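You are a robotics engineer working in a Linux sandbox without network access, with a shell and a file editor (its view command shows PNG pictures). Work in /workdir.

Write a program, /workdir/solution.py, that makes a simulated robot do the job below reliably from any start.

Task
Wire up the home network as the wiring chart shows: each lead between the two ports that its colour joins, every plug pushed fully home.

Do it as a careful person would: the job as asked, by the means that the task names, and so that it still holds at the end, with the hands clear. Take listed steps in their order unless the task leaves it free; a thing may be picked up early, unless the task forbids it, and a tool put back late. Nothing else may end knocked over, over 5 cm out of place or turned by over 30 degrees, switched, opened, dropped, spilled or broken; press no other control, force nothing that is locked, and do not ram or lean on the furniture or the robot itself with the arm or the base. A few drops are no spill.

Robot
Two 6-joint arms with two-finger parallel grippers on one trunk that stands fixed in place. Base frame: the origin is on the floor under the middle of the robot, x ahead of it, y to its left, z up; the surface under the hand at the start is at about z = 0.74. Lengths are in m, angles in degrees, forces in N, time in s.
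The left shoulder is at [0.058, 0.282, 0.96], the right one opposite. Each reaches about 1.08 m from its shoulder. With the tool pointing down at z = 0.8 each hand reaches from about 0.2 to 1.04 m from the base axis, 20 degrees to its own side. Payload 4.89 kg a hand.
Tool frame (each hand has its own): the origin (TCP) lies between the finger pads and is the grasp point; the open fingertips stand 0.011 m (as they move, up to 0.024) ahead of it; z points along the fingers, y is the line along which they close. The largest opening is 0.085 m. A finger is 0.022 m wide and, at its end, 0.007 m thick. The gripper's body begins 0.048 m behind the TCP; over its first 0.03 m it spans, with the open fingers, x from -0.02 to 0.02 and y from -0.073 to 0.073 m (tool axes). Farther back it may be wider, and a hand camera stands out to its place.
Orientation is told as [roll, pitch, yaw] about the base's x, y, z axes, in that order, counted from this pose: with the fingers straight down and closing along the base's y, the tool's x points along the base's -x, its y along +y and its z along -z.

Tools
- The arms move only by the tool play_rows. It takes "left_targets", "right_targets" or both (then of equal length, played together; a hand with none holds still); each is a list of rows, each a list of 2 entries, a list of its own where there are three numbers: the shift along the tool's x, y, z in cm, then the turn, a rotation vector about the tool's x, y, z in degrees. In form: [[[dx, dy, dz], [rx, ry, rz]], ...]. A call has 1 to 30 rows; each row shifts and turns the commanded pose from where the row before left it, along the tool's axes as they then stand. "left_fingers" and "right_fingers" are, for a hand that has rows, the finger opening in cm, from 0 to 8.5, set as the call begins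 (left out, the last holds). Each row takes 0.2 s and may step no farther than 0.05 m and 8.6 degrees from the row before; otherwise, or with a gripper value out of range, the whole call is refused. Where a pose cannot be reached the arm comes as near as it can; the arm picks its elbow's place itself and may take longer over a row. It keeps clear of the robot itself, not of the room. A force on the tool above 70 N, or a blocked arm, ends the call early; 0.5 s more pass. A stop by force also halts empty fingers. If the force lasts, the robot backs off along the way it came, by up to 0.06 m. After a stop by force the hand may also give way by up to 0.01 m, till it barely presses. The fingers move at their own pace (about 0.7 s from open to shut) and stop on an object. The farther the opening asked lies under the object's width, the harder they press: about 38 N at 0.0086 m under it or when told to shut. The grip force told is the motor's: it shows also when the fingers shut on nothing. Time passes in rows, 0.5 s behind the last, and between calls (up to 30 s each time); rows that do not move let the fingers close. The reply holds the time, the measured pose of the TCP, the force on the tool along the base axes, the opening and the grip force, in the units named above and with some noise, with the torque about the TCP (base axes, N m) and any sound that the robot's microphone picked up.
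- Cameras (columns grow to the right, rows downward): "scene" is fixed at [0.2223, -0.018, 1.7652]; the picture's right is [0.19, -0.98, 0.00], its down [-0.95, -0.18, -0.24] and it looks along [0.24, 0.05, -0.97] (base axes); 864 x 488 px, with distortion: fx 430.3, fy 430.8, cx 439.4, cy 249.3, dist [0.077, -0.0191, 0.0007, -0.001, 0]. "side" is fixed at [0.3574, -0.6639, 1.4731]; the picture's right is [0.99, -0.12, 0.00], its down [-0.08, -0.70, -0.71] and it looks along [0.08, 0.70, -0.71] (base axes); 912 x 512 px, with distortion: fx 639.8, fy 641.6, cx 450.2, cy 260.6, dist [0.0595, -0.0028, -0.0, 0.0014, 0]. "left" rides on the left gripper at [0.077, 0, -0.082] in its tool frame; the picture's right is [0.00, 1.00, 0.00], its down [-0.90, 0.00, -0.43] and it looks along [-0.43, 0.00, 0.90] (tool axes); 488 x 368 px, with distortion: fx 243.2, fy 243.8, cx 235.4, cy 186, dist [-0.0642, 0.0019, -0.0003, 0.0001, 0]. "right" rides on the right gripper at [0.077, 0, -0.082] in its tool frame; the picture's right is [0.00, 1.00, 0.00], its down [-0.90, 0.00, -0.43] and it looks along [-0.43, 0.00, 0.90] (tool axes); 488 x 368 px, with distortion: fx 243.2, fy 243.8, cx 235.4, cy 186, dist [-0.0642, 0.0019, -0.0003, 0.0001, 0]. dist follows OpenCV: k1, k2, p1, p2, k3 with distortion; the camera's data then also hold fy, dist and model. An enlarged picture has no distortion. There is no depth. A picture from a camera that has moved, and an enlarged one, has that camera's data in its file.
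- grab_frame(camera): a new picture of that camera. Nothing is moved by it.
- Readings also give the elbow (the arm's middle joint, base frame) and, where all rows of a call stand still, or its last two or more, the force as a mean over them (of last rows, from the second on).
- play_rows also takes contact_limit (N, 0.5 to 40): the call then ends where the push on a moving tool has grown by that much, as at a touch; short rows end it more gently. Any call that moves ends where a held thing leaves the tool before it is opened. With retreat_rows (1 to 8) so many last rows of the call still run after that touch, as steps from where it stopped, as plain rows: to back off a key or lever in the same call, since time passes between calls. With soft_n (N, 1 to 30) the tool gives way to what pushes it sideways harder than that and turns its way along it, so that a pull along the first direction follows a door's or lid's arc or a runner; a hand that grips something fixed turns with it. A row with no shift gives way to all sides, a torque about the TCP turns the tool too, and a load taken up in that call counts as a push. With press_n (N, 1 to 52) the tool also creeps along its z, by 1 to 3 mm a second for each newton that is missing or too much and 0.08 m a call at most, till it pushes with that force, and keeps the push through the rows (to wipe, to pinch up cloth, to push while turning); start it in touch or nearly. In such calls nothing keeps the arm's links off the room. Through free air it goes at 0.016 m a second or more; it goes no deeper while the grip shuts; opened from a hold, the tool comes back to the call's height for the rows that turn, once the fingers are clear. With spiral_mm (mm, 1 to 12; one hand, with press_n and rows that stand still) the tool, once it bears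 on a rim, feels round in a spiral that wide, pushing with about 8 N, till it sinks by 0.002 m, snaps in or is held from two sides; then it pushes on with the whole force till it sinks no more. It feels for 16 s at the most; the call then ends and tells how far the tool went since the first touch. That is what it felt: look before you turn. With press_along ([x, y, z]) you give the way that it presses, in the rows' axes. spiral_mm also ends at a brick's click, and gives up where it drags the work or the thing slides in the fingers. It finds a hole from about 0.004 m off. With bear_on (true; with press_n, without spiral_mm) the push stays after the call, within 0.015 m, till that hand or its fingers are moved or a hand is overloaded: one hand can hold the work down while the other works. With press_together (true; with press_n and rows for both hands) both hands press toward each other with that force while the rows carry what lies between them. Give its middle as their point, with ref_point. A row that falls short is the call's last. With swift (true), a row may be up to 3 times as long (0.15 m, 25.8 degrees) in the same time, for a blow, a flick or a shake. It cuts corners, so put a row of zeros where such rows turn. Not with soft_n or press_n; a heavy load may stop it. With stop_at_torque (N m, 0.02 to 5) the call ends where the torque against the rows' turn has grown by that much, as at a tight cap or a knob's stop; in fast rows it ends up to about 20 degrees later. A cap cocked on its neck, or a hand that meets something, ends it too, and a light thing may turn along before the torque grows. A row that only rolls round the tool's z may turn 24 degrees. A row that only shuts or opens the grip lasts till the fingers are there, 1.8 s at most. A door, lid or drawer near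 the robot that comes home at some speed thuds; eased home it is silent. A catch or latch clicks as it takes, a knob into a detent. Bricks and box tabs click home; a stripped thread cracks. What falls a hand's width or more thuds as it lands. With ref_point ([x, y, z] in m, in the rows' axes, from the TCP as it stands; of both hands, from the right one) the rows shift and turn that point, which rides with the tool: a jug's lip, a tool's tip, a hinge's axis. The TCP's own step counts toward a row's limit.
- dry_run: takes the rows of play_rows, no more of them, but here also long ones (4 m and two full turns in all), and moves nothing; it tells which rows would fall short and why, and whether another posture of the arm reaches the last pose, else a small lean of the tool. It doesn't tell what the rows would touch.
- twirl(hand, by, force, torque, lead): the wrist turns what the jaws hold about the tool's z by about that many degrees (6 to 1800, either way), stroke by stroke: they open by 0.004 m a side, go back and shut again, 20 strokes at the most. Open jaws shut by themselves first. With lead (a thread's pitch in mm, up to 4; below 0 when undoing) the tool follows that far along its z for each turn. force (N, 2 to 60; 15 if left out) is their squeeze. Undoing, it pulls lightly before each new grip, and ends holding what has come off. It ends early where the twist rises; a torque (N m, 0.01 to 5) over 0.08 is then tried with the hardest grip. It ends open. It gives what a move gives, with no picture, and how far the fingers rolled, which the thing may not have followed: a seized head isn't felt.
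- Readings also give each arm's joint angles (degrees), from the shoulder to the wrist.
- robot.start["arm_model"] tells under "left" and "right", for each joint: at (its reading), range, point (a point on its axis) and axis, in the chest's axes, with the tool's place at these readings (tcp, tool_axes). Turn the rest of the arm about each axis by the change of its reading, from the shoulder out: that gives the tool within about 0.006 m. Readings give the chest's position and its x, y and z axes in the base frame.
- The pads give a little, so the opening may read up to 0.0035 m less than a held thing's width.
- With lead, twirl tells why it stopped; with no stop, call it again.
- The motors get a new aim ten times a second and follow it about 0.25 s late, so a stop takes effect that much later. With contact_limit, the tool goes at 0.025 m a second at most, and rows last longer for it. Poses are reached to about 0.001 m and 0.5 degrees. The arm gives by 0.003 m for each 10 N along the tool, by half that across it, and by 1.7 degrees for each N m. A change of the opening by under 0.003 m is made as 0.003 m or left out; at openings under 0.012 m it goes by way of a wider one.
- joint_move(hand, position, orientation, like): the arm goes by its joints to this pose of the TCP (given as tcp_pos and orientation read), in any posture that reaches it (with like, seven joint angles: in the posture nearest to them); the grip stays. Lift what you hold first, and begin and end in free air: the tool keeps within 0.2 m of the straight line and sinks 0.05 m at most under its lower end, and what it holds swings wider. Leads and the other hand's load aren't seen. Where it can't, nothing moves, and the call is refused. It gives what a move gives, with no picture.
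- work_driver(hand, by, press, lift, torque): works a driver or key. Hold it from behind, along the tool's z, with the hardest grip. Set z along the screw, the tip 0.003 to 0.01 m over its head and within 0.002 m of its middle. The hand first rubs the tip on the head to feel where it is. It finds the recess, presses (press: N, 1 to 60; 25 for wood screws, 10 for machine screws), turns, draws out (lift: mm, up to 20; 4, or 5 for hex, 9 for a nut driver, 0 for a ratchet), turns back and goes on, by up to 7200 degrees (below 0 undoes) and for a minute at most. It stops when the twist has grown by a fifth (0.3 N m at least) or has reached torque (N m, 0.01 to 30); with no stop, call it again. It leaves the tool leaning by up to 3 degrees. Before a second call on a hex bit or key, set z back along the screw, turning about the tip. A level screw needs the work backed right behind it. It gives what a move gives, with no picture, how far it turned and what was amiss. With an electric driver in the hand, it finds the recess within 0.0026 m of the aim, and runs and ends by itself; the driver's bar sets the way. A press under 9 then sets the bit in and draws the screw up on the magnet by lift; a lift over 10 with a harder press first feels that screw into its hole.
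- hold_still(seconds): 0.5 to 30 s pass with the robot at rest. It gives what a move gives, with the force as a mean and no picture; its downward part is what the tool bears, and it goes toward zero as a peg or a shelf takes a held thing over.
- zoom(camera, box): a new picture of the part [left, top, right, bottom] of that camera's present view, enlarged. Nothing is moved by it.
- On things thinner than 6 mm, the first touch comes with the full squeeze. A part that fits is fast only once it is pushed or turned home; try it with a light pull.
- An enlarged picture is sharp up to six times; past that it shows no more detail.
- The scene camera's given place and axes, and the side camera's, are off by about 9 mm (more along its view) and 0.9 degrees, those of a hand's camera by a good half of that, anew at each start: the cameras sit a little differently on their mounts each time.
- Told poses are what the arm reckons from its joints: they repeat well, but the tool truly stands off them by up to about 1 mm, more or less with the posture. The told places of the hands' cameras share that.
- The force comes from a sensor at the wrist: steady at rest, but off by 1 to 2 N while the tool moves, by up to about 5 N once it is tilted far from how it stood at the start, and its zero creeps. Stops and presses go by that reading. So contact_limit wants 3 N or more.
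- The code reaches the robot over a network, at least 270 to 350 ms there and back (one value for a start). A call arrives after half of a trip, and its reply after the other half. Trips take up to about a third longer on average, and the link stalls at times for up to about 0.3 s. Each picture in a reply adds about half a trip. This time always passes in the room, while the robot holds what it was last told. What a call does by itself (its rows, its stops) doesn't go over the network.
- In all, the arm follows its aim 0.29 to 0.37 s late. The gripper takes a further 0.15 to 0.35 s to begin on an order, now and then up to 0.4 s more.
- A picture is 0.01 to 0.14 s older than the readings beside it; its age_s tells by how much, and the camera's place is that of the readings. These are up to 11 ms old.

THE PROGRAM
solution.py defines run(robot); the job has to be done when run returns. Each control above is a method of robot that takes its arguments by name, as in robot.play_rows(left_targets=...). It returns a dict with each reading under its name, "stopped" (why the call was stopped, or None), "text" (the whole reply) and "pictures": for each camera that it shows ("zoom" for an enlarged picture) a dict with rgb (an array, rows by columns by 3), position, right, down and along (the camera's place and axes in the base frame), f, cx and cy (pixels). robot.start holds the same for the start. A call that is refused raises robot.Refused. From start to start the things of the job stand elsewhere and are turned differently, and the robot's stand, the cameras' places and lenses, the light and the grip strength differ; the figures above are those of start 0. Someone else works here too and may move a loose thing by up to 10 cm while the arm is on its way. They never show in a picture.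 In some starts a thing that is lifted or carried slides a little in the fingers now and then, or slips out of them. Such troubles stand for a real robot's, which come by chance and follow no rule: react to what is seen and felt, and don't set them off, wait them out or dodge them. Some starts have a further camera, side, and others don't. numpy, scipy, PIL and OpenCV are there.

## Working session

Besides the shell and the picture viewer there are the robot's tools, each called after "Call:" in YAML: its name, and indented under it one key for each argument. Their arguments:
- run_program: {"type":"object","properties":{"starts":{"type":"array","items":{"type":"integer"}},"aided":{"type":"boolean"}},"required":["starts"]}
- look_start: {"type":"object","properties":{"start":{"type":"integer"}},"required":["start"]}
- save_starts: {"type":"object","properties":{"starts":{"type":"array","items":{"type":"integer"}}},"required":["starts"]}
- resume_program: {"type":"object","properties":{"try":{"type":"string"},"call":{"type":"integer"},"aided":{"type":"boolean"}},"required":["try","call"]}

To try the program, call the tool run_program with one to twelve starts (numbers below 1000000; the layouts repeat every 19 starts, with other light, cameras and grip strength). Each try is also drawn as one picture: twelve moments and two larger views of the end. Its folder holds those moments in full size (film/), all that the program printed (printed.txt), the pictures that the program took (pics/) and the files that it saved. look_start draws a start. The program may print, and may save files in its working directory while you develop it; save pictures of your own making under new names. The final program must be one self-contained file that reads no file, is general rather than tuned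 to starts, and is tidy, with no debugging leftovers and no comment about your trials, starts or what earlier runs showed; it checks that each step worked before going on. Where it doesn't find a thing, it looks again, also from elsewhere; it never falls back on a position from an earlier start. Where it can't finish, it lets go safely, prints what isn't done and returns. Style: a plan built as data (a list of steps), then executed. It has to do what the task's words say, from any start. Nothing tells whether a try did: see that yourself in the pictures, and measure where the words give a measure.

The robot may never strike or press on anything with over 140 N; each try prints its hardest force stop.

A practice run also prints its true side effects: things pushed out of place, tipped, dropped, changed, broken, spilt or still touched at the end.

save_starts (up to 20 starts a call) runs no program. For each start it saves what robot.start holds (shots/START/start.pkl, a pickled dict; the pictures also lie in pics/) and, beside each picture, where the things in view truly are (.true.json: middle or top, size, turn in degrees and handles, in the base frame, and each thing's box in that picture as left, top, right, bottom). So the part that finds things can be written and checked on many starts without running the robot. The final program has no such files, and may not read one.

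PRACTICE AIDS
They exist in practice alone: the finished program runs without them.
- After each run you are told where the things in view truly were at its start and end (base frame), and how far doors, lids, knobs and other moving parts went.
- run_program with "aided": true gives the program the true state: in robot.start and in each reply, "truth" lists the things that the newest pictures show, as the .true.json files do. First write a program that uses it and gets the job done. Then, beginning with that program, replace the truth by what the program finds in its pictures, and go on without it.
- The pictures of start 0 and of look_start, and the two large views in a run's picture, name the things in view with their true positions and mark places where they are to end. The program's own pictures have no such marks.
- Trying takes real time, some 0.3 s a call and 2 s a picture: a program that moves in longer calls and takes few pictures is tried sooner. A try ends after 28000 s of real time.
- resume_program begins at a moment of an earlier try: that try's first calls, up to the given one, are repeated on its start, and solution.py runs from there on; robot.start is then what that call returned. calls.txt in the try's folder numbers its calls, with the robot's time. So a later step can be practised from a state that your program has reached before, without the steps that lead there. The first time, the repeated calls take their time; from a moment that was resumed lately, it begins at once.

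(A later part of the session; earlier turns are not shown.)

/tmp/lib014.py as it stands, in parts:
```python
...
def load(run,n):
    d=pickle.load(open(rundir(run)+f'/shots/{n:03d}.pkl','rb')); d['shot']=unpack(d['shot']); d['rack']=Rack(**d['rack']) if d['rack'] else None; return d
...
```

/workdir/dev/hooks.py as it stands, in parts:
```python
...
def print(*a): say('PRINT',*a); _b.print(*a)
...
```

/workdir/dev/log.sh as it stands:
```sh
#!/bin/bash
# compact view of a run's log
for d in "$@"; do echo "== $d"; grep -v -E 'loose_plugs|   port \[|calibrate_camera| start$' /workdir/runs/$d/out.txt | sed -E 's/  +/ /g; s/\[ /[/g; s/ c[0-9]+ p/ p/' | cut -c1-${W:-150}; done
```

```bash
cd /workdir && cat src/60_job.py; ls runs/016_start32; ls runs/016_start32/film
```

```text
# ---------------------------------------------------------------- the job

CALIBRATION_VIEWS = ((30.0, 0.0, 0.27), (55.0, -30.0, 0.26), (55.0, 0.0, 0.24), (55.0, 30.0, 0.26))
TRIES = 8
MOVES = 10
ROOM = 0.072
SURE_SCORE = 0.62


class Job:
    """What is known of the workplace, and the steps that a plan can name."""

    def __init__(self, robot):
        self.hands = {side: Hand(robot, side) for side in ("left", "right")}
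        self.hand = None
        self.seated, self.pushed_at = set(), set()
        self.view = self.table = None
        self.attempt, self.pushes = 0, 0
        self.ruled_out, self.moves, self.tugged_at = [], [], []

    def use(self, hand):
        """Let one hand work, with the other one out of its way."""
        if self.hand is not hand:
            self.stand_clear()
            self.hand = hand
            hand.travel(*self.doorway(hand))
        return hand

    @staticmethod
    def doorway(hand):
        """The pose by which a hand comes to the table and leaves it."""
        return np.array([0.38, hand.sign * 0.64, 1.22]), [0.0, 0.0, hand.sign * 20.0]

    def park(self, hand):
        if hand.rack is not None:
            rise(hand, height=CLEAR_HEIGHT)
            hand.travel(hand.rack.world([-0.17, hand.sign * 0.2, 0.36]), [0.0, 0.0, 0.0])
        hand.travel(*self.doorway(hand))
        hand.go(np.array([-0.02, hand.sign * 0.82, 1.22]), [0.0, 0.0, hand.sign * 80.0])

    def find_devices(self):
        for ahead, height in ((0.48, 1.25), (0.42, 1.3), (0.55, 1.25)):
            shots = []
            for hand in self.hands.values():
                hand.go(np.array([ahead, hand.sign * 0.2, height]), [0.0, 5.0, 0.0], settle=2)
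                shots.append(hand.look(np.array([ahead + 0.14, hand.sign * 0.1, 0.8]), 1.3))
            rack = find_rack(shots)
            if rack is not None:
                for hand in self.hands.values():
                    self.park(hand)
                    hand.rack = rack
                return
        raise Setback("the devices were not found")

    def calibrate_camera(self, side):
        hand = self.use(self.hands[side])
        rack, shots, places = hand.rack, [], [0.19, -0.03]
        hand.travel(rack.world([-0.15, hand.sign * 0.2, 0.3]), [0.0, 0.0, rack.yaw])
        for tilt, yaw, distance in CALIBRATION_VIEWS:
            for place in places:
                target = rack.world([0.0, hand.sign * place, PORT_HEIGHT])
                hand.go(*view_pose(target, distance, tilt, rack.yaw + hand.sign * yaw), settle=2)
                shots.append(hand.look(target, 1.7).remounted(-hand.mount))
            places.reverse()
        hand.go(rack.world([-0.17, hand.sign * 0.1, 0.3]), [0.0, 0.0, rack.yaw], settle=1)
        mount, rack, agreeing = calibrate(shots, rack)
        if agreeing < 20:
            raise Setback("too few ports were seen")
        hand.mount, hand.rack = mount, rack
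        table = rack.world([-0.17, 0.0, 0.0])
        hand.white = np.median(hand.look(table, 1.5).rgb.reshape(-1, 3), axis=0)
        hand.white /= hand.white.mean()

    def survey(self):
        """Look over the table before the devices, from another place at each new attempt."""
        hand, rack, aside = self.hand, self.hand.rack, (0.0, 0.12, -0.06)[self.attempt % 3]
        rise(hand, height=CLEAR_HEIGHT)
        if not hand.travel(rack.world([-0.19, hand.sign * (0.04 + aside), 0.47]), [0.0, 2.0, rack.yaw], fingers=0.03, settle=2):
            raise Setback("the hand did not get over the table")
        shots = [hand.look(rack.world([x, y, 0.0]), 2.5) for x in (-0.09, -0.28) for y in (0.2, -0.2)]
        self.view = top_view(shots, hand.white, rack.world([-0.18, 0.0, 0.007]), rack.yaw, (0.44, 0.92))
        x, y, _ = np.moveaxis(rack.local(self.view.grid), -1, 0)
        beside = np.abs(y) > RACK_HALF_LENGTH
        table = table_top(self.view.rgb, self.view.seen, ~beside & (x > -0.03), hand.white, CELL)
        self.table = np.where(beside, table, np.logical_or.accumulate(table[::-1])[::-1] & (x < 0.002))
        eye = rack.local(shots[0].origin)
        scale = (eye[2] - PORT_HEIGHT) / (eye[2] - 0.007)
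        for colour, like in self.view.like.items():
            for name in self.seated.intersection(CHART[colour]):
                like[(eye[0] + scale * (x - eye[0]) > -0.04) & (np.abs(eye[1] + scale * (y - eye[1]) - PORTS[name][0]) < 0.013)] = 0.0

    def loose_plugs(self, colour):
        """The plugs of a lead that the last survey shows on the table; doubtful ones only if there are no others."""
        plugs = match_plugs(colour, self.view.like[colour], self.view.grid, self.hand.rack.yaw, self.table)
        plugs = [plug for plug in plugs if not self.is_ruled_out(plug)] or plugs
        return [plug for plug in plugs if plug is plugs[0] or plug.score > max(0.55, plugs[0].score - 0.4)][:len(self.open_ports(colour))]

    def is_ruled_out(self, plug):
        return any(np.linalg.norm(plug.middle - spot) < 0.015 for spot in self.ruled_out)

    def open_ports(self, colour):
        return [name for name in CHART[colour] if name not in self.seated]

    def clearance(self, plug):
        return -self.hand.rack.local(plug.middle)[0]

    def reach(self, hand, plug=None, name=None):
        """The least slack that a hand has at a plug and at a port."""
        poses = []
        if plug is not None:
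            poses.append(grasp_pose(hand, plug)[:2])
        if name is not None:
            poses.append((hand.rack.port(name) + GRIP_HEIGHT * UP, [0.0, 0.0, hand.rack.yaw]))
        return min(hand.slack(spot, angles) for pos, angles in poses for spot in (pos, over(hand, pos)))

    def choose_plug(self, colour, name):
        """The loose plug for a port: a sure one of its kind; a near one with room to grip it, or else the outer one."""
        self.survey()
        plugs, rack = self.loose_plugs(colour), self.hand.rack
        if not plugs:
            raise Setback("no loose plug was seen")

        def cost(plug):
            cramped = not has_room(rack, self.seated, *grasp_pose(self.hand, plug))
            way = -self.clearance(plug) if cramped else np.linalg.norm(plug.pos - rack.port(name)) + 2.0 * self.clearance(plug)
            return plug.score < SURE_SCORE, plug.kind != PORTS[name][1], cramped, way
        return min(plugs, key=cost)

    def hand_for(self, plug=None, name=None):
        """Take the hand that best reaches a plug and a port, or else the plug; the working one if it does well."""
        def merit(hand):
            both = self.reach(hand, plug, name)
            return both > 0.04 and hand is self.hand, max(both, 0.01), self.reach(hand, plug) if plug else both
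        return self.use(max(self.hands.values(), key=merit))

    def clear_places(self, plug, path, name, near):
        """Places before the devices at which a hand could fetch a plug for a port: bare ones near a point first.

        The plug and a path of its cable don't count as in the way.
        """
        view, rack = self.view, self.hand.rack
        bare = (view.cables < 0.6).astype(np.uint8)
        for points, wide in ((plug.world([[0.008, 0.0, 0.0], [-BODY_LENGTH, 0.0, 0.0]]), 0.022), (path, 0.008)):
            cv2.polylines(bare, [view.pixels(points)[:, ::-1].astype(np.int32)], False, 1, round(wide / CELL))
        room = CELL * cv2.distanceTransform(bare & self.table, cv2.DIST_L2, 3)[::10, ::10].ravel()
        spots = view.grid[::10, ::10].reshape(-1, 3)
        order = np.argsort(np.linalg.norm(spots - near, axis=1) - 12.0 * np.minimum(room, 0.032))
        for spot in spots[order][room[order] > 0.0]:
            place = replace(plug, pos=spot, angles=np.array([0.0, 0.0, rack.yaw]))
            if self.is_open(spot) and max(self.reach(hand, place, name) for hand in self.hands.values()) > 0.02:
                yield spot

    def on_table(self, point):
        return self.view.sample(self.table, point[None])[0]

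    def is_open(self, point):
        """Whether a point is over the table before the devices, and far enough from them for the gripper."""
        x, y, _ = self.hand.rack.local(point)
        return x < -0.115 and abs(y) < 0.29 and self.on_table(point)

    def drag(self, plug, _name):
        drag_out(self.hand, plug, max(ROOM, self.clearance(plug) + 0.015))

    def pulls(self, plug, name):
        """Holds on a plug's cable and poses to draw them to: first those that bring the plug to a clear place."""
        hand, rack = self.hand, self.hand.rack
        path = follow_cable(self.view, plug)
        anchors = [rack.port(port) for port in self.seated.intersection(CHART[plug.colour])]
        holds = [hold for hold in cable_holds(hand, self.view, plug, path, self.seated)
                 if self.on_table(hold.pos) and all(np.linalg.norm(hold.pos - spot) > 0.015 for spot in self.tugged_at)]
        for hold in holds[:6]:
            near = hold.pos + max(0.0, 0.09 - hold.length) * heading(hold.away)
            for spot in self.clear_places(plug, path[:round(hold.length / CABLE_STEP) + 12], name, near):
                way = bearing(spot - plug.middle)
                pos, turn = spot + hold.length * heading(way), wrapped(way - hold.away)
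                if (np.linalg.norm(spot - plug.middle) > 0.06 and abs(turn) < 70.0
                        and all(np.linalg.norm(pos - anchor) < LEAD_LENGTH - hold.length - 0.08 for anchor in anchors)):
                    yield hold, pos, hold.angles + [0.0, 0.0, turn]
        for hold in holds:
            onward = rack.local(hold.pos + 0.08 * heading(hold.away))
            yield hold, rack.world(np.clip(onward, [-0.28, -0.25, 0.0], [-0.14, 0.25, 0.0])), hold.angles

    def tug(self, plug, name):
        """Draw a plug by its cable into the open."""
        for hold, spot, angles in self.pulls(plug, name):
            pos = over(self.hand, spot, FINGER_REACH + 0.018)
            if self.hand.slack(pos, angles) > 0.015 and self.is_open(pos):
                self.tugged_at.append(hold.pos)
                tug(self.hand, plug.colour, hold, pos, angles)
                return
        raise Setback("there is no way to draw the plug by its cable")

    def fetch(self, plug, name):
        """Pick up a plug and push it into its port; or else lay it down for a new grip."""
        hand = self.hand
        grip = pick(hand, plug, self.seated)
        name = min(self.open_ports(plug.colour), key=lambda port: (PORTS[port][1] != grip.plug.kind, port != name))
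        square = PORTS[name][1] == grip.plug.kind and abs(hand.width - BODIES[grip.plug.kind][1]) < 0.0009
        if square and self.reach(hand, name=name) > 0.005:
            self.pushed_at.add(name)
            self.pushes += 1
            if insert(hand, grip, name):
                self.seated.add(name)
                return
        roll, yaw = (55.0 * (-1.0) ** len(self.moves), hand.rack.yaw) if grip.plug.on_side else (0.0, plug.angles[2])
        for spot in self.clear_places(plug, follow_cable(self.view, plug)[:10], name, plug.middle):
            place = replace(plug, pos=spot + 0.01 * heading(yaw), angles=np.array([0.0, 0.0, yaw]))
            if self.reach(hand, place) > 0.015:
                put_down(hand, grip, place, roll)
                return
        raise Setback("there is no place to lay the plug")

    def moves_for(self, plug):
        """What can be done with a plug, the most promising first."""
        rack = self.hand.rack
        pos, angles, opening = grasp_pose(self.hand, plug)
        if plug.strands is None:
            return [self.tug]
        if not has_room(rack, self.seated, pos, angles, opening):
            return [self.drag, self.tug] if has_room(rack, self.seated, *drag_pose(rack, plug), 0.0) else [self.tug]
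        return [self.tug, self.fetch] if crowded(plug, opening) or plug.angles[1] > 25.0 else [self.fetch, self.tug]

    def advance(self, colour, name):
        """Bring a loose plug into its port, or to where it is easier to grip; no move is made three times running."""
        plug = self.choose_plug(colour, name)
        hand = self.hand_for(plug, name)
        if self.reach(hand, plug) > 0.005 and not self.is_ruled_out(plug):
            self.ruled_out.append(plug.middle)
            plug = examine(hand, plug)
        self.ruled_out = []
        move = min(self.moves_for(plug), key=lambda move: self.moves[-2:] == [move, move])
        self.moves.append(move)
        move(plug, name)

    def next_to_clear(self, colour):
        """A loose plug that lies under a lead's ports, or one in its way out; and the clearance that it needs."""
        rack, found, goal = self.hand.rack, None, ROOM + 0.02
        plugs = [plug for lead in CHART for plug in self.loose_plugs(lead) if plug.score > SURE_SCORE and not self.is_ruled_out(plug)]
        for plug in sorted(plugs, key=self.clearance):
            aside = rack.local(plug.middle)[1]
            if found is not None:
                if self.clearance(plug) < goal + 0.02 and abs(aside - rack.local(found.middle)[1]) < 0.035:
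                    found, goal = plug, goal + 0.035
            elif self.clearance(plug) < ROOM and min(abs(aside - PORTS[name][0]) for name in CHART[colour]) < 0.13:
                found = plug
        return found, goal

    def clear_ports(self, colour):
        """Draw loose plugs out from under a lead's ports, where they could not be gripped once those are filled."""
        while len(self.moves) < MOVES // 2:
            self.survey()
            plug, goal = self.next_to_clear(colour)
            if plug is None:
                return
            hand = self.hand_for(plug)
            self.ruled_out.append(plug.middle)
            plug = examine(hand, plug)
            self.ruled_out.pop()
            self.moves.append(self.drag)
            if has_room(hand.rack, self.seated, *drag_pose(hand.rack, plug), 0.0):
                drag_out(hand, plug, goal)
            else:
                self.tug(plug, None)

    def secure(self, colour, name):
        """Look whether a port has its plug, and push that again if it stands out."""
        hand = self.hand_for(name=name)
        for _ in range(3):
            plug = plug_in_port(hand, colour, name)
            if plug is None:
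                self.seated.discard(name)
                self.pushed_at.discard(name)
                return False
            if name in self.seated and hand.rack.local(plug.pos)[0] > -0.0009:
                return True
            self.seated.add(name)
            self.pushes += 1
            press_again(hand, plug, name)
        raise Setback("the plug does not go home")

    def connect(self, colour, name):
        """See to it that a port has its plug fully home."""
        while not (name in self.pushed_at and self.secure(colour, name)):
            if len(self.moves) >= MOVES:
                raise Setback("the plug is not in yet")
            self.advance(colour, name)

    def let_go(self):
        """Set down what the working hand holds, away from the devices, and lift the hand clear."""
        hand = self.hand
        if hand is not None and hand.rack is not None:
            if THINNEST_CABLE < hand.width < 0.024 and hand.squeeze > 5.0:
                hand.shift(-max(0.0, 0.13 + hand.rack.local(hand.aim)[0]) * heading(hand.rack.yaw), step=0.005, contact_limit=6.0)
                lower(hand, off_table(hand, over(hand, hand.aim, 0.0), hand.aim_angles, 0.03, 0.003), hand.aim_angles)
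            rise(hand, hand.width + 0.012 if hand.squeeze > 5.0 else None)

    def stand_clear(self):
        if self.hand is not None:
            self.park(self.hand)

    def hindrance(self, colour, points):
        """How much a seated lead is likely to be in the way at these points of another, most of all near the devices."""
        rack = self.hand.rack
        ports, out = np.array([rack.port(name) for name in CHART[colour]]), -heading(rack.yaw)
        sag = math.sqrt(LEAD_LENGTH ** 2 - np.sum((ports[0] - ports[1]) ** 2)) / 2
        hull = cv2.convexHull(np.float32([*ports, *(ports + 0.08 * out), ports.mean(axis=0) + (sag + 0.02) * out])[:, :2].copy())
        inside = np.array([cv2.pointPolygonTest(hull, tuple(point[:2]), True) for point in points])
        depth = rack.local(points)[:, 0]
        return np.mean(ramp(inside, -0.04, 0.02) + ramp(depth, -0.12, -0.02) * (0.5 + 3.5 * ramp(inside, -0.13, -0.02)) + 0.1 * depth)

    def wiring_plan(self):
        """The steps of the wiring: the leads in the order in which they least cover each other."""
        rack = self.hand.rack
        plugs = {colour: self.loose_plugs(colour) for colour in CHART}
        ends = {colour: [np.r_[[plug.middle] * 4, follow_cable(self.view, plug)[:40:5]] for plug in plugs[colour]] for colour in CHART}
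        costs = {(first, later): sum(self.hindrance(first, end) for end in ends[later]) for first, later in permutations(CHART, 2)}
        plan = []
        for colour in min(permutations(CHART), key=lambda order: sum(costs[pair] for pair in combinations(order, 2))):
            start = plugs[colour][0].pos if plugs[colour] else rack.origin
            names = sorted(CHART[colour], key=lambda name: (PORTS[name][1] == "barrel", np.linalg.norm(rack.port(name) - start)))
            plan += [("clear_ports", colour)] + [("connect", colour, name) for name in names]
        return plan

    def execute(self, plan):
        """Carry out each step, trying again after a setback; give the steps that were not done."""
        undone = []
        for step, *arguments in plan:
            self.ruled_out, self.moves, self.tugged_at = [], [], []
            for self.attempt in range(TRIES):
                try:
                    getattr(self, step)(*arguments)
                    break
                except Setback as setback:
                    print(f"{step} {', '.join(arguments)}: {setback}")
                    with suppress(Setback):
                        self.let_go()
            else:
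                undone.append((step, *arguments))
        return undone


SETUP_PLAN = [("find_devices",), ("calibrate_camera", "right"), ("calibrate_camera", "left"), ("survey",)]
CHECK_PLAN = sorted((("connect", colour, name) for colour in CHART for name in CHART[colour]), key=lambda step: -PORTS[step[2]][0])


def run(robot):
    job = Job(robot)
    undone = CHECK_PLAN
    if not any(job.execute([step]) for step in SETUP_PLAN):
        job.execute(job.wiring_plan())
        for _ in range(3):
            pushes = job.pushes
            undone = job.execute(CHECK_PLAN)
            if job.pushes == pushes:
                break
    job.execute([("stand_clear",)])
    for _, colour, name in undone:
        print(f"Not done: the {colour} lead is not home in {name}.")
    if not undone:
        print("All five leads are wired as the chart shows.")
calls.txt
film
film.png
fits.pkl
out.txt
pics
printed.txt
shots
solution.py
00_0s.png
01_49s.png
02_86s.png
03_145s.png
04_246s.png
05_345s.png
06_541s.png
07_714s.png
08_884s.png
09_1103s.png
10_1292s.png
11_1528s.png
```

View /workdir/runs/016_start32/film.png

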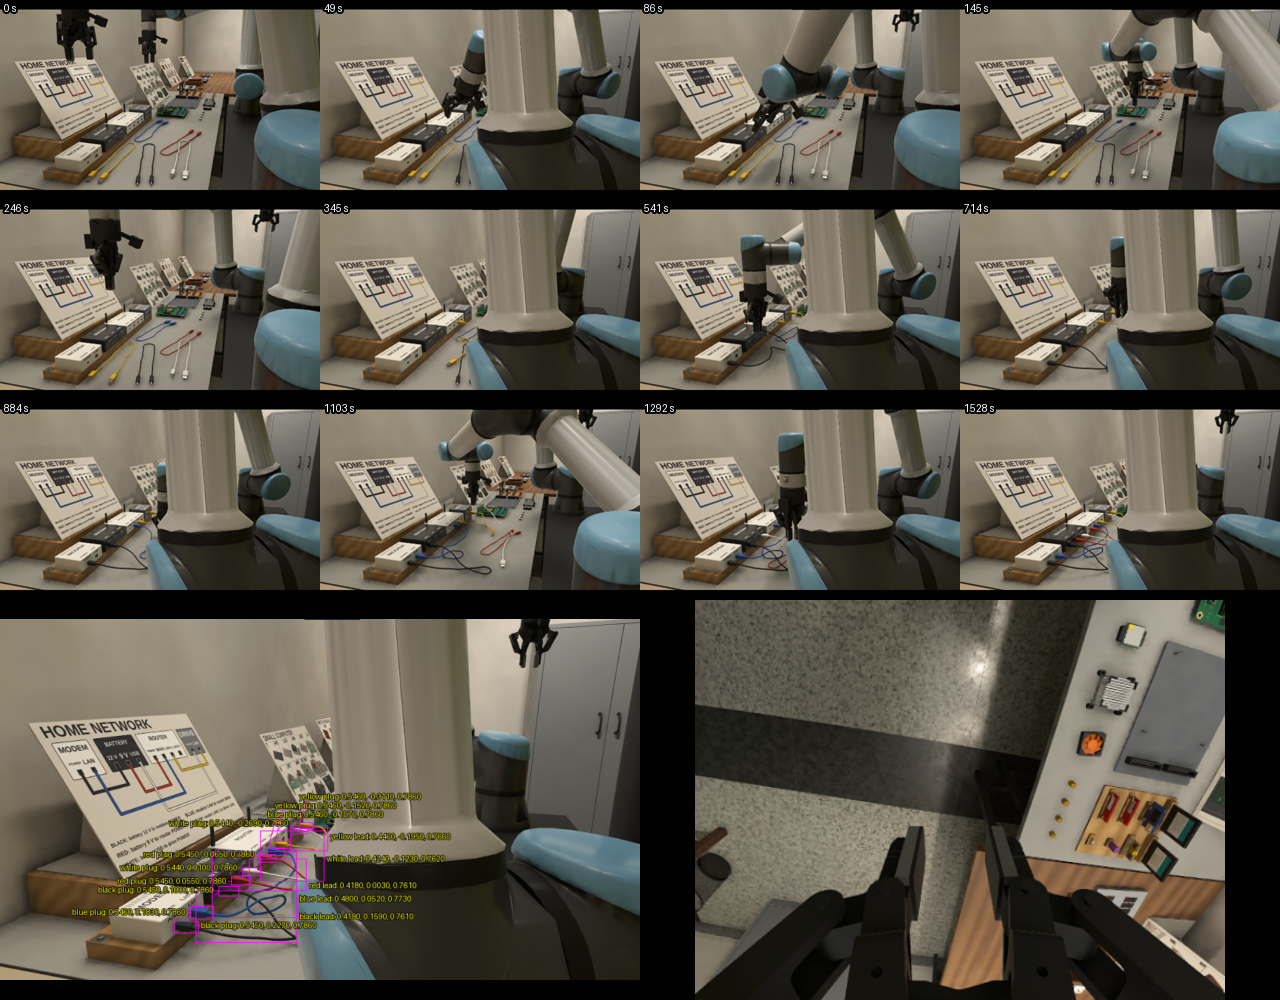

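```bash
cd /workdir && cat dev/hooks.py; cat dev/show.py; sed -n 1,5p runs/016_start32/calls.txt | cut -c1-300; ls runs/016_start32/shots | head; ls runs/016_start32/pics | head
```

```text
# ================= dev hooks
import pickle as _pk, time as _time, os as _os, builtins as _b, traceback as _tb
np.set_printoptions(precision=4,suppress=True,linewidth=200)
_OUT=None; _S=dict(n=0,t=0.0,truth=[],depth=0,calls=0,t0=_time.time())
def say(*a):
    global _OUT
    if _OUT is None: _OUT=open('out.txt','w'); _os.makedirs('shots',exist_ok=True)
    _b.print(f"[{_S['t']:5.0f} c{_S['calls']} p{_S['n']}]"+' '*_S['depth'],*a,file=_OUT,flush=True)
def print(*a): say('PRINT',*a); _b.print(*a)
class _Spy:
    def __init__(s,r): s._r=r; s.start=r.start
    def __getattr__(s,k):
        f=getattr(s._r,k)
        if k=='Refused': return f
        def g(**kw):
            if _S['t']>LIMIT: raise SystemError('dev time limit')
            rep=f(**kw); _S['calls']+=1
            if rep.get('t') is not None: _S['t']=rep['t']
            if k=='zoom': _S['truth']=[d for d in rep.get('truth',[]) if 'plug' in d['name']]
            h=rep.get('heard'); _S['text']=' | '.join(l for l in rep.get('text','').split('\n') if ': ' not in l[:24])[:500]
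            if h and str(h)!='snap': say('  heard',h)
            if rep.get('stopped') and 'as much as was asked' not in rep['stopped']: say('  STOP',rep['stopped'][:150])
            if 'out of reach' in rep.get('text',''): say('  REACH',[l for l in rep['text'].split('\n') if 'out of reach' in l][0][:200])
            return rep
        return g
def _fmt(v):
    if isinstance(v,Plug): return f"<{v.colour} {v.kind} {(v.middle*1000).round(1)} {v.angles.round(1)} s{v.score:.2f}>"
    if isinstance(v,Grip): return f"<grip {(v.offset*1000).round(2)} p{v.pitch:.1f} roll{v.plug.angles[0]:.0f}>"
    if isinstance(v,Hand): return v.side
    if isinstance(v,Hold): return f'<hold {(v.pos[:2]*1000).round()} away {v.away:.0f} len {v.length:.3f}>'
    if isinstance(v,np.ndarray): return str(v.round(3))
    if isinstance(v,(Job,Shot,set,Rack)): return ''
    if isinstance(v,(list,tuple)): return '('+' '.join(_fmt(x) for x in v)+')'
    if isinstance(v,float): return f"{v:.4f}"
    return str(v)
def _true(p):
    c=[d for d in _S['truth'] if d['name'].startswith(p.colour)]
    if not c: return 'no truth'
    ahead={'lan':0.0115,'barrel':0.0133,'usb':0.0135}[p.kind]
    m=p.world([-ahead,0,0]); d=min(c,key=lambda d:np.linalg.norm(np.array(d['centre'])-m))
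    return f"err {((m-np.array(d['centre']))*1000).round(1)} yaw {wrapped(p.angles[2]-d['yaw']-90):.1f} tilt {d['tilt']}"
def _wrap(owner,name,extra=None):
    f=owner[name] if isinstance(owner,dict) else getattr(owner,name)
    def g(*a,**k):
        _S['depth']+=1
        try: r=f(*a,**k)
        except Setback as e:
            _S['depth']-=1; say(name,*[_fmt(x) for x in a],'SETBACK',e); raise
        _S['depth']-=1
        say(name,*[_fmt(x) for x in a if not isinstance(x,(Plug,Grip))],'->',_fmt(r),extra(a,r) if extra else '')
        return r
    if isinstance(owner,dict): owner[name]=g
    else: setattr(owner,name,g)
_look=Hand.look
def _look2(self,target,zoom):
    s=_look(self,target,zoom); _S['n']+=1
    if _OUT is None: say('start')
    _pk.dump(dict(shot={**vars(s),'rgb':s.rgb.astype('u1')},truth=_S['truth'],pos=self.pos,angles=self.angles,width=self.width,white=self.white,side=self.side,
                  rack=vars(self.rack) if self.rack else None,target=target,by=_tb.extract_stack(limit=2)[0].name),open(f"shots/{_S['n']:03d}.pkl",'wb'))
    return s
Hand.look=_look2
_fit=fit_plug
def fit_plug(plug,shots,*a,**k):
    r=_fit(plug,shots,*a,**k)
    _pk.dump((_S['n'],vars(plug),vars(r)),open('fits.pkl','ab'))
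    _S['fit']=(plug,r)
    return r
_play=Hand.play
def _play2(self,rows,fingers=None,**o):
    r=_play(self,rows,fingers,**o)
    if _S.get('trace'): say('    .',(self.pos*1000).round(1),self.angles.round(1),self.force.round(1),self.width)
    elif self.stopped: say('    stop at',(self.pos*1000).round(1),self.force.round(1),'w',self.width)
    return r
Hand.play=_play2
_push=push_home
def push_home(hand,grip,port):
    rec=[((port-grip.plug_in(hand).pos)*1000,hand.force.copy())]; old=Hand.play
    def p(self,*a,**k):
        r=old(self,*a,**k); d=(port-grip.plug_in(self).pos)*1000; rec.append((d,self.force.copy())); return r
    Hand.play=p
    try: return _push(hand,grip,port)
    finally:
        Hand.play=old
        say('  push dy,dz',rec[0][0][1:].round(1),rec[-1][0][1:].round(1),'gap:force',' '.join(f"{d[0]:.1f}:{-f[0]:.0f}" for d,f in rec))
_crowded=crowded
def crowded(plug,opening):
    r=_crowded(plug,opening)
    if r: say('  crowded')
    return r
_grip=Hand.grip
def _grip2(self,o):
    w=_grip(self,o)
    if _tb.extract_stack(limit=2)[0].name=='tug': say('  cable width',w,'z',round((self.pos[2]-self.rack.origin[2])*1000,1))
    return w
Hand.grip=_grip2
_G=globals()
_wrap(_G,'examine',lambda a,r:_true(r))
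_wrap(_G,'pick',lambda a,r:f"w {a[0].width} z {(a[0].pos[2]-a[0].rack.origin[2])*1000:.1f} s{_S['fit'][1].score:.2f} "+_true(_S['fit'][1]))
_wrap(_G,'measure_grip',lambda a,r:f"s{_S['fit'][1].score:.2f} moved {((_S['fit'][1].pos-_S['fit'][0].pos)*1000).round(1)} {(_S['fit'][1].angles-_S['fit'][0].angles).round(1)} "+_true(_S['fit'][1]))
_wrap(_G,'feel_for_port',lambda a,r:f"{(a[0].pos*1000).round(1)} {a[0].force} "+_S['text'])
for _n in ('tug','drag_out','put_down','insert','press_again'): _wrap(_G,_n)
_wrap(_G,'plug_in_port',lambda a,r:'' if r is None else f'gap {-1000*a[0].rack.local(r.pos)[0]:.1f}')
_loc=locate_port
def locate_port(shot,rack,name,middle,*a,**k):
    r=_loc(shot,rack,name,middle,*a,**k)
    if _tb.extract_stack(limit=2)[0].name=='insert': say('  port',None if r is None else ((r-middle)*1000).round(1))
    if _tb.extract_stack(limit=2)[0].name=='insert' and name in MISAIM and name not in _S:
        _S[name]=1; r=(middle if r is None else r)+0.001*np.array(MISAIM[name])
    return r
MISAIM={}; LIMIT=2600
_wrap(Job,'calibrate_camera',lambda a,r:f"{a[0].hand.rack.origin} {a[0].hand.rack.yaw:.2f} {a[0].hand.white}")
for _n in ('loose_plugs','wiring_plan','next_to_clear'): _wrap(Job,_n)
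_run=run
def run(robot):
    try: _run(_Spy(robot))
    except SystemError: print('dev time limit')
    except BaseException:
        say(_tb.format_exc()); raise
    finally: say('END real',round(_time.time()-_S['t0']))
# usage: show.py run:n[,n..] ...   s<n> = survey ending at n ; overlays best fit
exec(open('/workdir/dev/lib.py').read())
ims=[]; cols=4; sc=0.8
for a in sys.argv[1:]:
    if a[0]=='c': cols=int(a[1:]); continue
    if a[0]=='x': sc=float(a[1:]); continue
    run,ns=a.split(':'); F=fits(run)
    for n in ns.split(','):
        if n[0]=='s': ims.append(survey_im(run,int(n[1:]))); continue
        raw=n[0]=='r'; n=int(n.lstrip('r')); d=load(run,n); im=d['shot'].rgb
        f=[b for k,a_,b in F if k==n]
        if f and not raw: im=draw(d['shot'],max(f,key=lambda p:p.score))
        ims.append(label(im,f"{run}:{n} {d['by']}"))
mont(ims,cols,'/workdir/view/show.png',False,sc)
1 2.2 s play_rows
2 2.5 s zoom
3 5.5 s play_rows
4 5.8 s zoom
5 11.2 s play_rows
001.pkl
002.pkl
003.pkl
004.pkl
005.pkl
006.pkl
007.pkl
008.pkl
009.pkl
010.pkl
000_left.json
000_left.png
000_right.json
000_right.png
000_scene.json
000_scene.png
000_side.json
000_side.png
002_zoom.json
002_zoom.png
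```

```bash
cd /workdir && python dev/show.py 016/32:r52,r53,r54,r55,r61,r62,r63,r64 c4 x0.8 && python - <<'E'
import json,glob
for f in sorted(glob.glob('shots/*/pics/*scene*.true.json'))[:2]:
    d=json.load(open(f))
    for t in (d if isinstance(d,list) else d.get('things',d)):
        if 'plug' in str(t.get('name','')): print(f,t)
E
```

```text
shots/0/pics/000_scene.true.json {'name': 'black plug', 'centre': [0.42, 0.237, 0.746], 'size': [0.012, 0.012, 0.046], 'yaw': -24.0, 'tilt': 90, 'foot_top_z': [0.74, 0.752], 'box': [337, 252, 353, 263]}
shots/0/pics/000_scene.true.json {'name': 'black plug', 'centre': [0.456, 0.221, 0.746], 'size': [0.012, 0.012, 0.046], 'yaw': -24.0, 'tilt': 90, 'foot_top_z': [0.74, 0.752], 'box': [348, 239, 363, 250]}
shots/0/pics/000_scene.true.json {'name': 'red plug', 'centre': [0.347, -0.18, 0.746], 'size': [0.012, 0.012, 0.046], 'yaw': 163.0, 'tilt': 90, 'foot_top_z': [0.74, 0.752], 'box': [500, 313, 519, 323]}
shots/0/pics/000_scene.true.json {'name': 'red plug', 'centre': [0.383, -0.187, 0.746], 'size': [0.012, 0.012, 0.046], 'yaw': 170.0, 'tilt': 88, 'foot_top_z': [0.74, 0.753], 'box': [505, 299, 524, 308]}
shots/0/pics/000_scene.true.json {'name': 'white plug', 'centre': [0.302, 0.253, 0.745], 'size': [0.017, 0.01, 0.045], 'yaw': -20.0, 'tilt': 90, 'foot_top_z': [0.74, 0.75], 'box': [317, 297, 335, 309]}
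shots/0/pics/000_scene.true.json {'name': 'white plug', 'centre': [0.34, 0.239, 0.746], 'size': [0.012, 0.012, 0.046], 'yaw': -20.0, 'tilt': 90, 'foot_top_z': [0.74, 0.752], 'box': [328, 284, 344, 295]}
shots/0/pics/000_scene.true.json {'name': 'blue plug', 'centre': [0.518, -0.28, 0.746], 'size': [0.015, 0.013, 0.049], 'yaw': -146.0, 'tilt': 90, 'foot_top_z': [0.74, 0.753], 'box': [550, 250, 570, 261]}
shots/0/pics/000_scene.true.json {'name': 'blue plug', 'centre': [0.551, -0.256, 0.746], 'size': [0.015, 0.013, 0.049], 'yaw': -146.0, 'tilt': 90, 'foot_top_z': [0.74, 0.753], 'box': [543, 236, 562, 248]}
shots/0/pics/000_scene.true.json {'name': 'yellow plug', 'centre': [0.561, 0.234, 0.746], 'size': [0.015, 0.013, 0.049], 'yaw': 4.0, 'tilt': 90, 'foot_top_z': [0.74, 0.753], 'box': [349, 200, 369, 207]}
shots/0/pics/000_scene.true.json {'name': 'yellow plug', 'centre': [0.601, 0.236, 0.746], 'size': [0.015, 0.013, 0.049], 'yaw': 4.0, 'tilt': 90, 'foot_top_z': [0.74, 0.753], 'box': [352, 186, 372, 193]}
shots/1/pics/000_scene.true.json {'name': 'black plug', 'centre': [0.463, 0.298, 0.746], 'size': [0.012, 0.012, 0.046], 'yaw': 4.0, 'tilt': 90, 'foot_top_z': [0.74, 0.752], 'box': [396, 140, 406, 157]}
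shots/1/pics/000_scene.true.json {'name': 'black plug', 'centre': [0.504, 0.297, 0.746], 'size': [0.012, 0.012, 0.046], 'yaw': -2.0, 'tilt': 90, 'foot_top_z': [0.74, 0.752], 'box': [420, 137, 428, 154]}
shots/1/pics/000_scene.true.json {'name': 'red plug', 'centre': [0.339, -0.165, 0.746], 'size': [0.012, 0.012, 0.046], 'yaw': -161.0, 'tilt': 90, 'foot_top_z': [0.74, 0.752], 'box': [351, 368, 372, 398]}
shots/1/pics/000_scene.true.json {'name': 'red plug', 'centre': [0.377, -0.151, 0.746], 'size': [0.012, 0.012, 0.046], 'yaw': -161.0, 'tilt': 90, 'foot_top_z': [0.74, 0.752], 'box': [380, 354, 401, 383]}
shots/1/pics/000_scene.true.json {'name': 'white plug', 'centre': [0.382, 0.311, 0.745], 'size': [0.017, 0.01, 0.045], 'yaw': -20.0, 'tilt': 90, 'foot_top_z': [0.74, 0.75], 'box': [347, 142, 359, 159]}
shots/1/pics/000_scene.true.json {'name': 'white plug', 'centre': [0.419, 0.298, 0.746], 'size': [0.012, 0.012, 0.046], 'yaw': -20.0, 'tilt': 90, 'foot_top_z': [0.74, 0.752], 'box': [371, 143, 380, 161]}
shots/1/pics/000_scene.true.json {'name': 'blue plug', 'centre': [0.49, -0.235, 0.746], 'size': [0.015, 0.013, 0.049], 'yaw': -173.0, 'tilt': 90, 'foot_top_z': [0.74, 0.753], 'box': [486, 391, 508, 430]}
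shots/1/pics/000_scene.true.json {'name': 'blue plug', 'centre': [0.529, -0.23, 0.746], 'size': [0.015, 0.013, 0.049], 'yaw': -173.0, 'tilt': 90, 'foot_top_z': [0.74, 0.753], 'box': [517, 382, 541, 420]}
shots/1/pics/000_scene.true.json {'name': 'yellow plug', 'centre': [0.606, 0.284, 0.746], 'size': [0.015, 0.013, 0.049], 'yaw': -37.0, 'tilt': 90, 'foot_top_z': [0.74, 0.753], 'box': [475, 133, 490, 151]}
shots/1/pics/000_scene.true.json {'name': 'yellow plug', 'centre': [0.639, 0.251, 0.746], 'size': [0.015, 0.013, 0.049], 'yaw': -43.0, 'tilt': 90, 'foot_top_z': [0.74, 0.753], 'box': [498, 141, 515, 160]}
```

View /workdir/view/show.png

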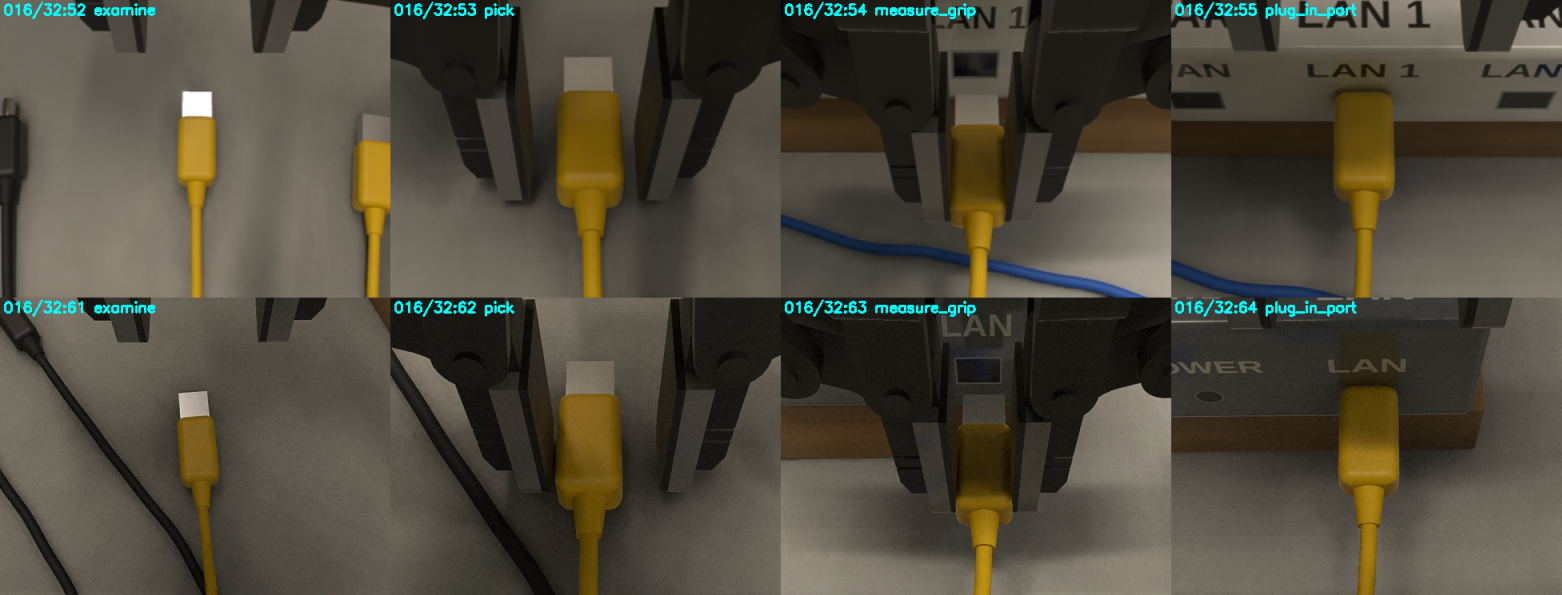

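```bash
cd /workdir && for s in 20 23; do W=170 dev/log.sh 016_start$s | grep -B3 -A1 'insert.*drive LAN' ; done; W=140 dev/log.sh 016_start37 | grep -v -E 'measure_grip|push dy' | head -150
```

```text
[385 p63] pick right -> <grip [14.32 -0. -18.06] p-0.3 roll0> w 0.0147 z 24.8 s0.65 no truth
[415 p64] measure_grip right -> (<grip [14.65 -0.46 -18. ] p-0.4 roll0> ) s0.78 moved [0.3 -0.5 0. ] [0. -0.1 -0.1] no truth
[433 p64] push dy,dz [-0.4 -1. ] [0. -0.1] gap:force 12.6:0 9.9:4 6.1:5 4.3:11 0.7:13 -0.3:21 -0.4:32 -0.5:2
[439 p64] insert right drive LAN -> True 
[441 p65] plug_in_port right yellow drive LAN -> <yellow lan [644.7 -261.6 786.2] [-0. -0. -0.2] s0.76> gap -1.3
[236 p44] pick right -> <grip [13.86 0. -20.71] p-0.4 roll0> w 0.0148 z 27.5 s0.91 no truth
[262 p45] measure_grip right -> (<grip [13.68 0.95 -20.93] p-0.3 roll0> ) s0.85 moved [-0.2 0.9 -0.2] [0. 0.1 -0.3] no truth
[280 p45] push dy,dz [-0.2 -0.5] [-0.1 -0.2] gap:force 13.2:1 9.4:5 6.2:7 3.9:11 0.9:13 -0.1:23 -0.1:34 -0.1:1
[286 p45] insert right drive LAN -> True 
[288 p46] plug_in_port right yellow drive LAN -> <yellow lan [595.2 -261.1 785.9] [-0. -0. 0.] s0.80> gap -0.6
== 016_start37
[101 p24] wiring_plan -> ((clear_ports yellow) (connect yellow router LAN 1) (connect yellow drive LAN) (clear_ports black) (connect black m
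[110 p28] next_to_clear yellow -> (None 0.0920) 
[127 p34] examine left -> <yellow lan [500.3 250.4 747.3] [-3.2 -0. 113.3] s0.91> no truth
[139 p34] stop at [504.1 251.5 776.8] [1.3 -0.4 1.7] w 0.0
[148 p34] drag_out left 0.0726 -> None 
[168 p40] examine left -> <yellow lan [472.1 250.2 747.3] [-2.1 -0. 119.1] s0.90> no truth
[179 p41] pick left -> <grip [14.41 -0. -18.87] p-1.0 roll0> w 0.0154 z 25.8 s0.80 no truth
[222 p42] insert left router LAN 1 -> True 
[223 p43] plug_in_port left yellow router LAN 1 -> <yellow lan [545.5 -52.3 786.8] [0. -0. 0.] s0.86> gap -0.3
[243 p49] examine left -> <yellow lan [534.7 264.3 747.3] [-2.5 -0. 100.6] s0.88> no truth
[255 p49] stop at [538.6 264.6 777. ] [0.2 -0.1 0.3] w 0.0
[266 p49] drag_out left 0.0720 -> None 
[286 p55] examine left -> <yellow lan [482.2 259.4 747.3] [-2. -0. 108.7] s0.91> no truth
[299 p56] pick left -> <grip [15.57 0. -19.17] p-0.6 roll0> w 0.0147 z 25.9 s0.92 no truth
[349 p57] insert left drive LAN -> True 
[350 p58] plug_in_port left yellow drive LAN -> <yellow lan [545.6 -211.6 786.8] [0. -0. 0.1] s0.82> gap -0.2
[361 p62] next_to_clear black -> (None 0.0920) 
[378 p68] examine left -> <black barrel [410.6 302.6 746.8] [-2.6 -0. 121.7] s0.58> no truth
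[389 p69] pick left -> <grip [15.81 -0. -18.07] p0.6 roll0> w 0.0122 z 23.8 s0.64 no truth
[425 p70] insert left modem POWER -> True 
[427 p71] plug_in_port left black modem POWER -> <black barrel [545.1 327.2 786.8] [0. -0. -0.] s0.57> gap -0.6
[446 p77] examine left -> <black barrel [375. 283.1 746.8] [0.4 -0. 111.6] s0.63> no truth
[458 p78] pick left -> <grip [16.14 0. -18.14] p0.5 roll0> w 0.0122 z 23.8 s0.86 no truth
[496 p79] insert left battery 12 V -> True 
[498 p80] plug_in_port left black battery 12 V -> <black barrel [547. 200.5 786.8] [0. -0.1 -0.3] s0.68> gap -2.3
[508 p84] next_to_clear blue -> (None 0.0920) 
[524 p90] examine left -> <blue lan [483.3 -116.4 747.3] [-1.3 0. -94.8] s0.70> no truth
[524 p90] crowded
[541 p91] stop at [498.5 9.9 764.2] [0.7 0. 2. ] w 0.0128
[544 p91] cable width 0.0032 z 23.4
[561 p91] tug left blue <hold [494. 11.] away 85 len 0.128> [0.363 0.136 0.783] [0. 0. -64.528] -> None 
[580 p97] examine left -> <blue lan [439.1 -6.3 747.3] [2.6 -0. -58.6] s0.87> no truth
[580 p97] crowded
[593 p98] cable width 0.0032 z 23.7
[606 p98] tug left blue <hold [404. 52.] away 117 len 0.068> [0.35 0.127 0.783] [0. 0. -56.226] -> None 
[624 p104] examine left -> <blue lan [394.5 72.7 747.3] [4. -0. -49.5] s0.81> no truth
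[624 p104] crowded
[632 p104] stop at [393.7 74.1 776.7] [0.9 -0.3 1.6] w 0.0253
[633 p104] pick left <blue lan [394.5 72.7 747.3] [4. -0. -49.5] s0.81> SETBACK the fingers came down on something
[633 p104] PRINT connect blue, router WAN: the fingers came down on something
[655 p110] examine left -> <blue lan [394.4 72.8 747.3] [3.7 -0. -49.5] s0.80> no truth
[655 p110] crowded
[669 p111] cable width 0.0032 z 24.3
[681 p111] tug left blue <hold [361. 114.] away 125 len 0.053> [0.366 0.192 0.783] [0. 0. -76.351] -> None 
[700 p117] examine left -> <blue lan [387. 143.5 747.3] [1.5 -0. -67.9] s0.85> no truth
[700 p117] crowded
[714 p118] cable width 0.0035 z 23.5
[726 p118] tug left blue <hold [359. 211.] away 109 len 0.073> [0.389 0.303 0.783] [0. 0. -90.677] -> None 
[746 p124] examine left -> <blue lan [395.6 227.5 747.3] [1. 0. -83.9] s0.90> no truth
[746 p124] crowded
[754 p124] stop at [394.4 231. 776.5] [1.2 0.6 2.1] w 0.0256
[755 p124] pick left <blue lan [395.6 227.5 747.3] [1. 0. -83.9] s0.90> SETBACK the fingers came down on something
[755 p124] PRINT connect blue, router WAN: the fingers came down on something
[779 p130] examine left -> <blue lan [395.7 227.6 747.3] [-0.7 0. -84.1] s0.91> no truth
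[779 p130] crowded
[805 p131] cable width 0.0032 z 24.4
[816 p131] tug left blue <hold [387. 315.] away 91 len 0.088> [0.385 0.31 0.783] [0. 0. 91.386] -> None 
[836 p137] examine left -> <blue lan [398.7 226. 747.3] [1.2 -0. -80.4] s0.88> no truth
[836 p137] crowded
[862 p138] cable width 0.0029 z 23.6
[875 p138] tug left blue <hold [388. 378.] away 77 len 0.153> [0.407 0.31 0.783] [0. 0. 77.053] -> None 
[895 p144] examine left -> <blue lan [382.6 160.5 747.3] [-3.3 0. -79.3] s0.81> no truth
[895 p144] crowded
[903 p144] stop at [382.3 162.3 776.6] [1.6 0.8 2.1] w 0.025
[904 p144] pick left <blue lan [382.6 160.5 747.3] [-3.3 0. -79.3] s0.81> SETBACK the fingers came down on something
[904 p144] PRINT connect blue, router WAN: the fingers came down on something
[928 p150] examine left -> <blue lan [382.5 160.7 747.3] [-1.9 -0. -79. ] s0.81> no truth
[928 p150] crowded
[942 p151] cable width 0.0032 z 24.3
[954 p151] tug left blue <hold [374. 203.] away 102 len 0.043> [0.323 0.245 0.783] [0. 0. -54.895] -> None 
[954 p151] PRINT connect blue, router WAN: the plug is not in yet
[954 p151] PRINT connect blue, router WAN: the plug is not in yet
[954 p151] PRINT connect blue, router WAN: the plug is not in yet
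[954 p151] PRINT connect blue, router WAN: the plug is not in yet
[954 p151] PRINT connect blue, router WAN: the plug is not in yet
[973 p157] examine left -> <blue lan [400.3 166.5 747.3] [-2.7 -0. -86.1] s0.84> no truth
[985 p158] pick left -> <grip [14.13 -0. -19.46] p0.5 roll0> w 0.0147 z 25.6 s0.99 no truth
[1023 p159] insert left modem LAN -> True 
[1024 p160] plug_in_port left blue modem LAN -> <blue lan [545.7 283.7 786.8] [-0. -0. -0.2] s1.00> gap -1.1
[1035 p164] next_to_clear white -> (None 0.0920) 
[1069 p170] examine right -> <white usb [287.1 248.5 744.8] [3.4 -0. 82.7] s0.79> no truth
[1069 p170] crowded
[1083 p171] cable width 0.0032 z 25.0
[1095 p171] tug right white <hold [282. 201.] away -99 len 0.048> [0.258 0.112 0.782] [0. 0. 77.924] -> None 
[1129 p177] examine left -> <white usb [269. 172.6 745.8] [2.5 0. 78. ] s0.82> no truth
[1142 p178] pick left -> <grip [14.42 0. -19.22] p-1.4 roll0> w 0.0166 z 24.6 s1.00 no truth
[1182 p179] insert left battery USB -> True 
[1183 p180] plug_in_port left white battery USB -> <white usb [545.6 110.7 786.8] [0. -0.1 0.4] s0.91> gap -0.7
[1203 p186] examine left -> <white barrel [300.1 205.3 746.8] [3.2 0. 100.3] s0.96> no truth
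[1213 p186] stop at [301.1 203.4 764.1] [0.9 0.1 0.9] w 0.0221
[1216 p187] pick left -> <grip [15.31 -0. -17.37] p-0.5 roll0> w 0.0122 z 23.5 s0.98 no truth
[1244 p188] port None
[1264 p188] insert left drive POWER -> True 
[1265 p189] plug_in_port left white drive POWER -> <white barrel [545.8 -169.1 786.8] [-0. -0.1 -0. ] s0.98> gap -0.4
[1276 p193] next_to_clear red -> (None 0.0920) 
[1306 p199] examine right -> <red barrel [296.7 -156.4 745.8] [-1.2 -0. -70.4] s0.97> no truth
[1315 p199] stop at [299. -155. 763.7] [-0.5 -0.2 0.9] w 0.0224
[1320 p200] pick right -> <grip [14.12 0. -18.49] p-0.1 roll0> w 0.0122 z 24.5 s1.00 no truth
[1362 p201] insert right router POWER -> True 
[1363 p202] plug_in_port right red router POWER -> <red barrel [543.8 34.9 785.8] [-0. -0. 0.2] s1.00> gap -0.3
[1382 p208] examine right -> <red barrel [260. -168.2 745.8] [-1. -0. -92.] s0.97> no truth
[1394 p209] pick right -> <grip [13.46 -0. -18.44] p-0.7 roll0> w 0.0122 z 24.7 s1.00 no truth
[1440 p210] insert right battery 9 V -> True 
[1442 p211] plug_in_port right red battery 9 V -> <red barrel [543.7 155.1 785.8] [-0. -0.1 -0. ] s0.86> gap -0.5
[1467 p212] plug_in_port left black modem POWER -> <black barrel [545.1 327.1 786.8] [0. -0. 0.3] s0.57> gap -0.5
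[1469 p213] plug_in_port left blue modem LAN -> <blue lan [545.8 283.6 786.8] [-0. -0. -0.3] s0.99> gap -1.2
[1472 p214] plug_in_port left black battery 12 V -> <black barrel [547.2 201.2 786.8] [-0. -0.1 -0.1] s0.70> gap -2.4
[1475 p215] plug_in_port left red battery 9 V -> <red barrel [545.6 155.6 786.8] [0. -0. -0.1] s0.86> gap -0.7
[1477 p216] plug_in_port left white battery USB -> <white usb [545.7 110.2 786.8] [0. -0. 1.7] s0.90> gap -0.8
[1480 p217] plug_in_port left red router POWER -> <red barrel [545.5 35.8 786.8] [-0. 0. -0.2] s0.98> gap -0.5
[1499 p223] examine left -> <blue lan [328.4 160.5 747.3] [-3.2 0. -96.6] s0.66> no truth
[1512 p224] pick left -> <grip [14.87 0. -21.26] p0.3 roll0> w 0.0147 z 27.5 s0.96 no truth
[1554 p225] insert left router WAN -> True 
[1555 p226] plug_in_port left blue router WAN -> <blue lan [545.7 -7.5 786.8] [0. -0. -0.4] s0.91> gap -0.6
[1557 p227] plug_in_port left yellow router LAN 1 -> <yellow lan [546.3 -51.4 786.8] [-0. -0. 0.4] s0.88> gap -1.1
[1560 p228] plug_in_port left white drive POWER -> <white barrel [545.7 -169.4 786.8] [-0. -0.1 -0.4] s0.97> gap -0.3
[1562 p229] plug_in_port left yellow drive LAN -> <yellow lan [545.5 -211.1 786.8] [0. -0.1 -0.4] s0.82> gap -0.0
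[1567 p230] plug_in_port left black modem POWER -> <black barrel [545. 327.1 786.8] [0. 0. -0.2] s0.63> gap -0.5
[1569 p231] plug_in_port left blue modem LAN -> <blue lan [545.9 283.3 786.8] [-0. -0. 0.1] s1.00> gap -1.3
[1572 p232] plug_in_port left black battery 12 V -> <black barrel [547. 200.9 786.8] [-0. -0.1 -0. ] s0.70> gap -2.2
[1574 p233] plug_in_port left red battery 9 V -> <red barrel [545.6 155.3 786.8] [0. -0. 0.1] s0.87> gap -0.8
[1576 p234] plug_in_port left white battery USB -> <white usb [545.4 110.1 786.8] [-0. -0. 1.8] s0.90> gap -0.5
[1579 p235] plug_in_port left red router POWER -> <red barrel [545.4 35.6 786.8] [0. 0. -0.3] s0.98> gap -0.4
[1581 p236] plug_in_port left blue router WAN -> <blue lan [545.7 -7.4 786.8] [0. -0. -0.5] s0.88> gap -0.6
[1583 p237] plug_in_port left yellow router LAN 1 -> <yellow lan [546.3 -51.6 786.8] [-0. -0. 0.5] s0.77> gap -1.1
[1586 p238] plug_in_port left white drive POWER -> <white barrel [545.7 -169.3 786.8] [0. -0.1 -0.4] s0.96> gap -0.3
[1588 p239] plug_in_port left yellow drive LAN -> <yellow lan [547.3 -211.2 786.8] [-0.1 -0.1 0.2] s0.75> gap -1.9
[1606 p239] PRINT All five leads are wired as the chart shows.
[1606 p239] END real 2026
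```

```bash
cd /workdir && python dev/show.py 016/37:r90,r97,r104,r117,r124,r137,r144,r157 c4 x0.8 && cp view/show.png view/a.png && python dev/show.py 016/37:s88,s102,s122,s142,s155,s221 c2 x0.8
```

```text
(no output)
```

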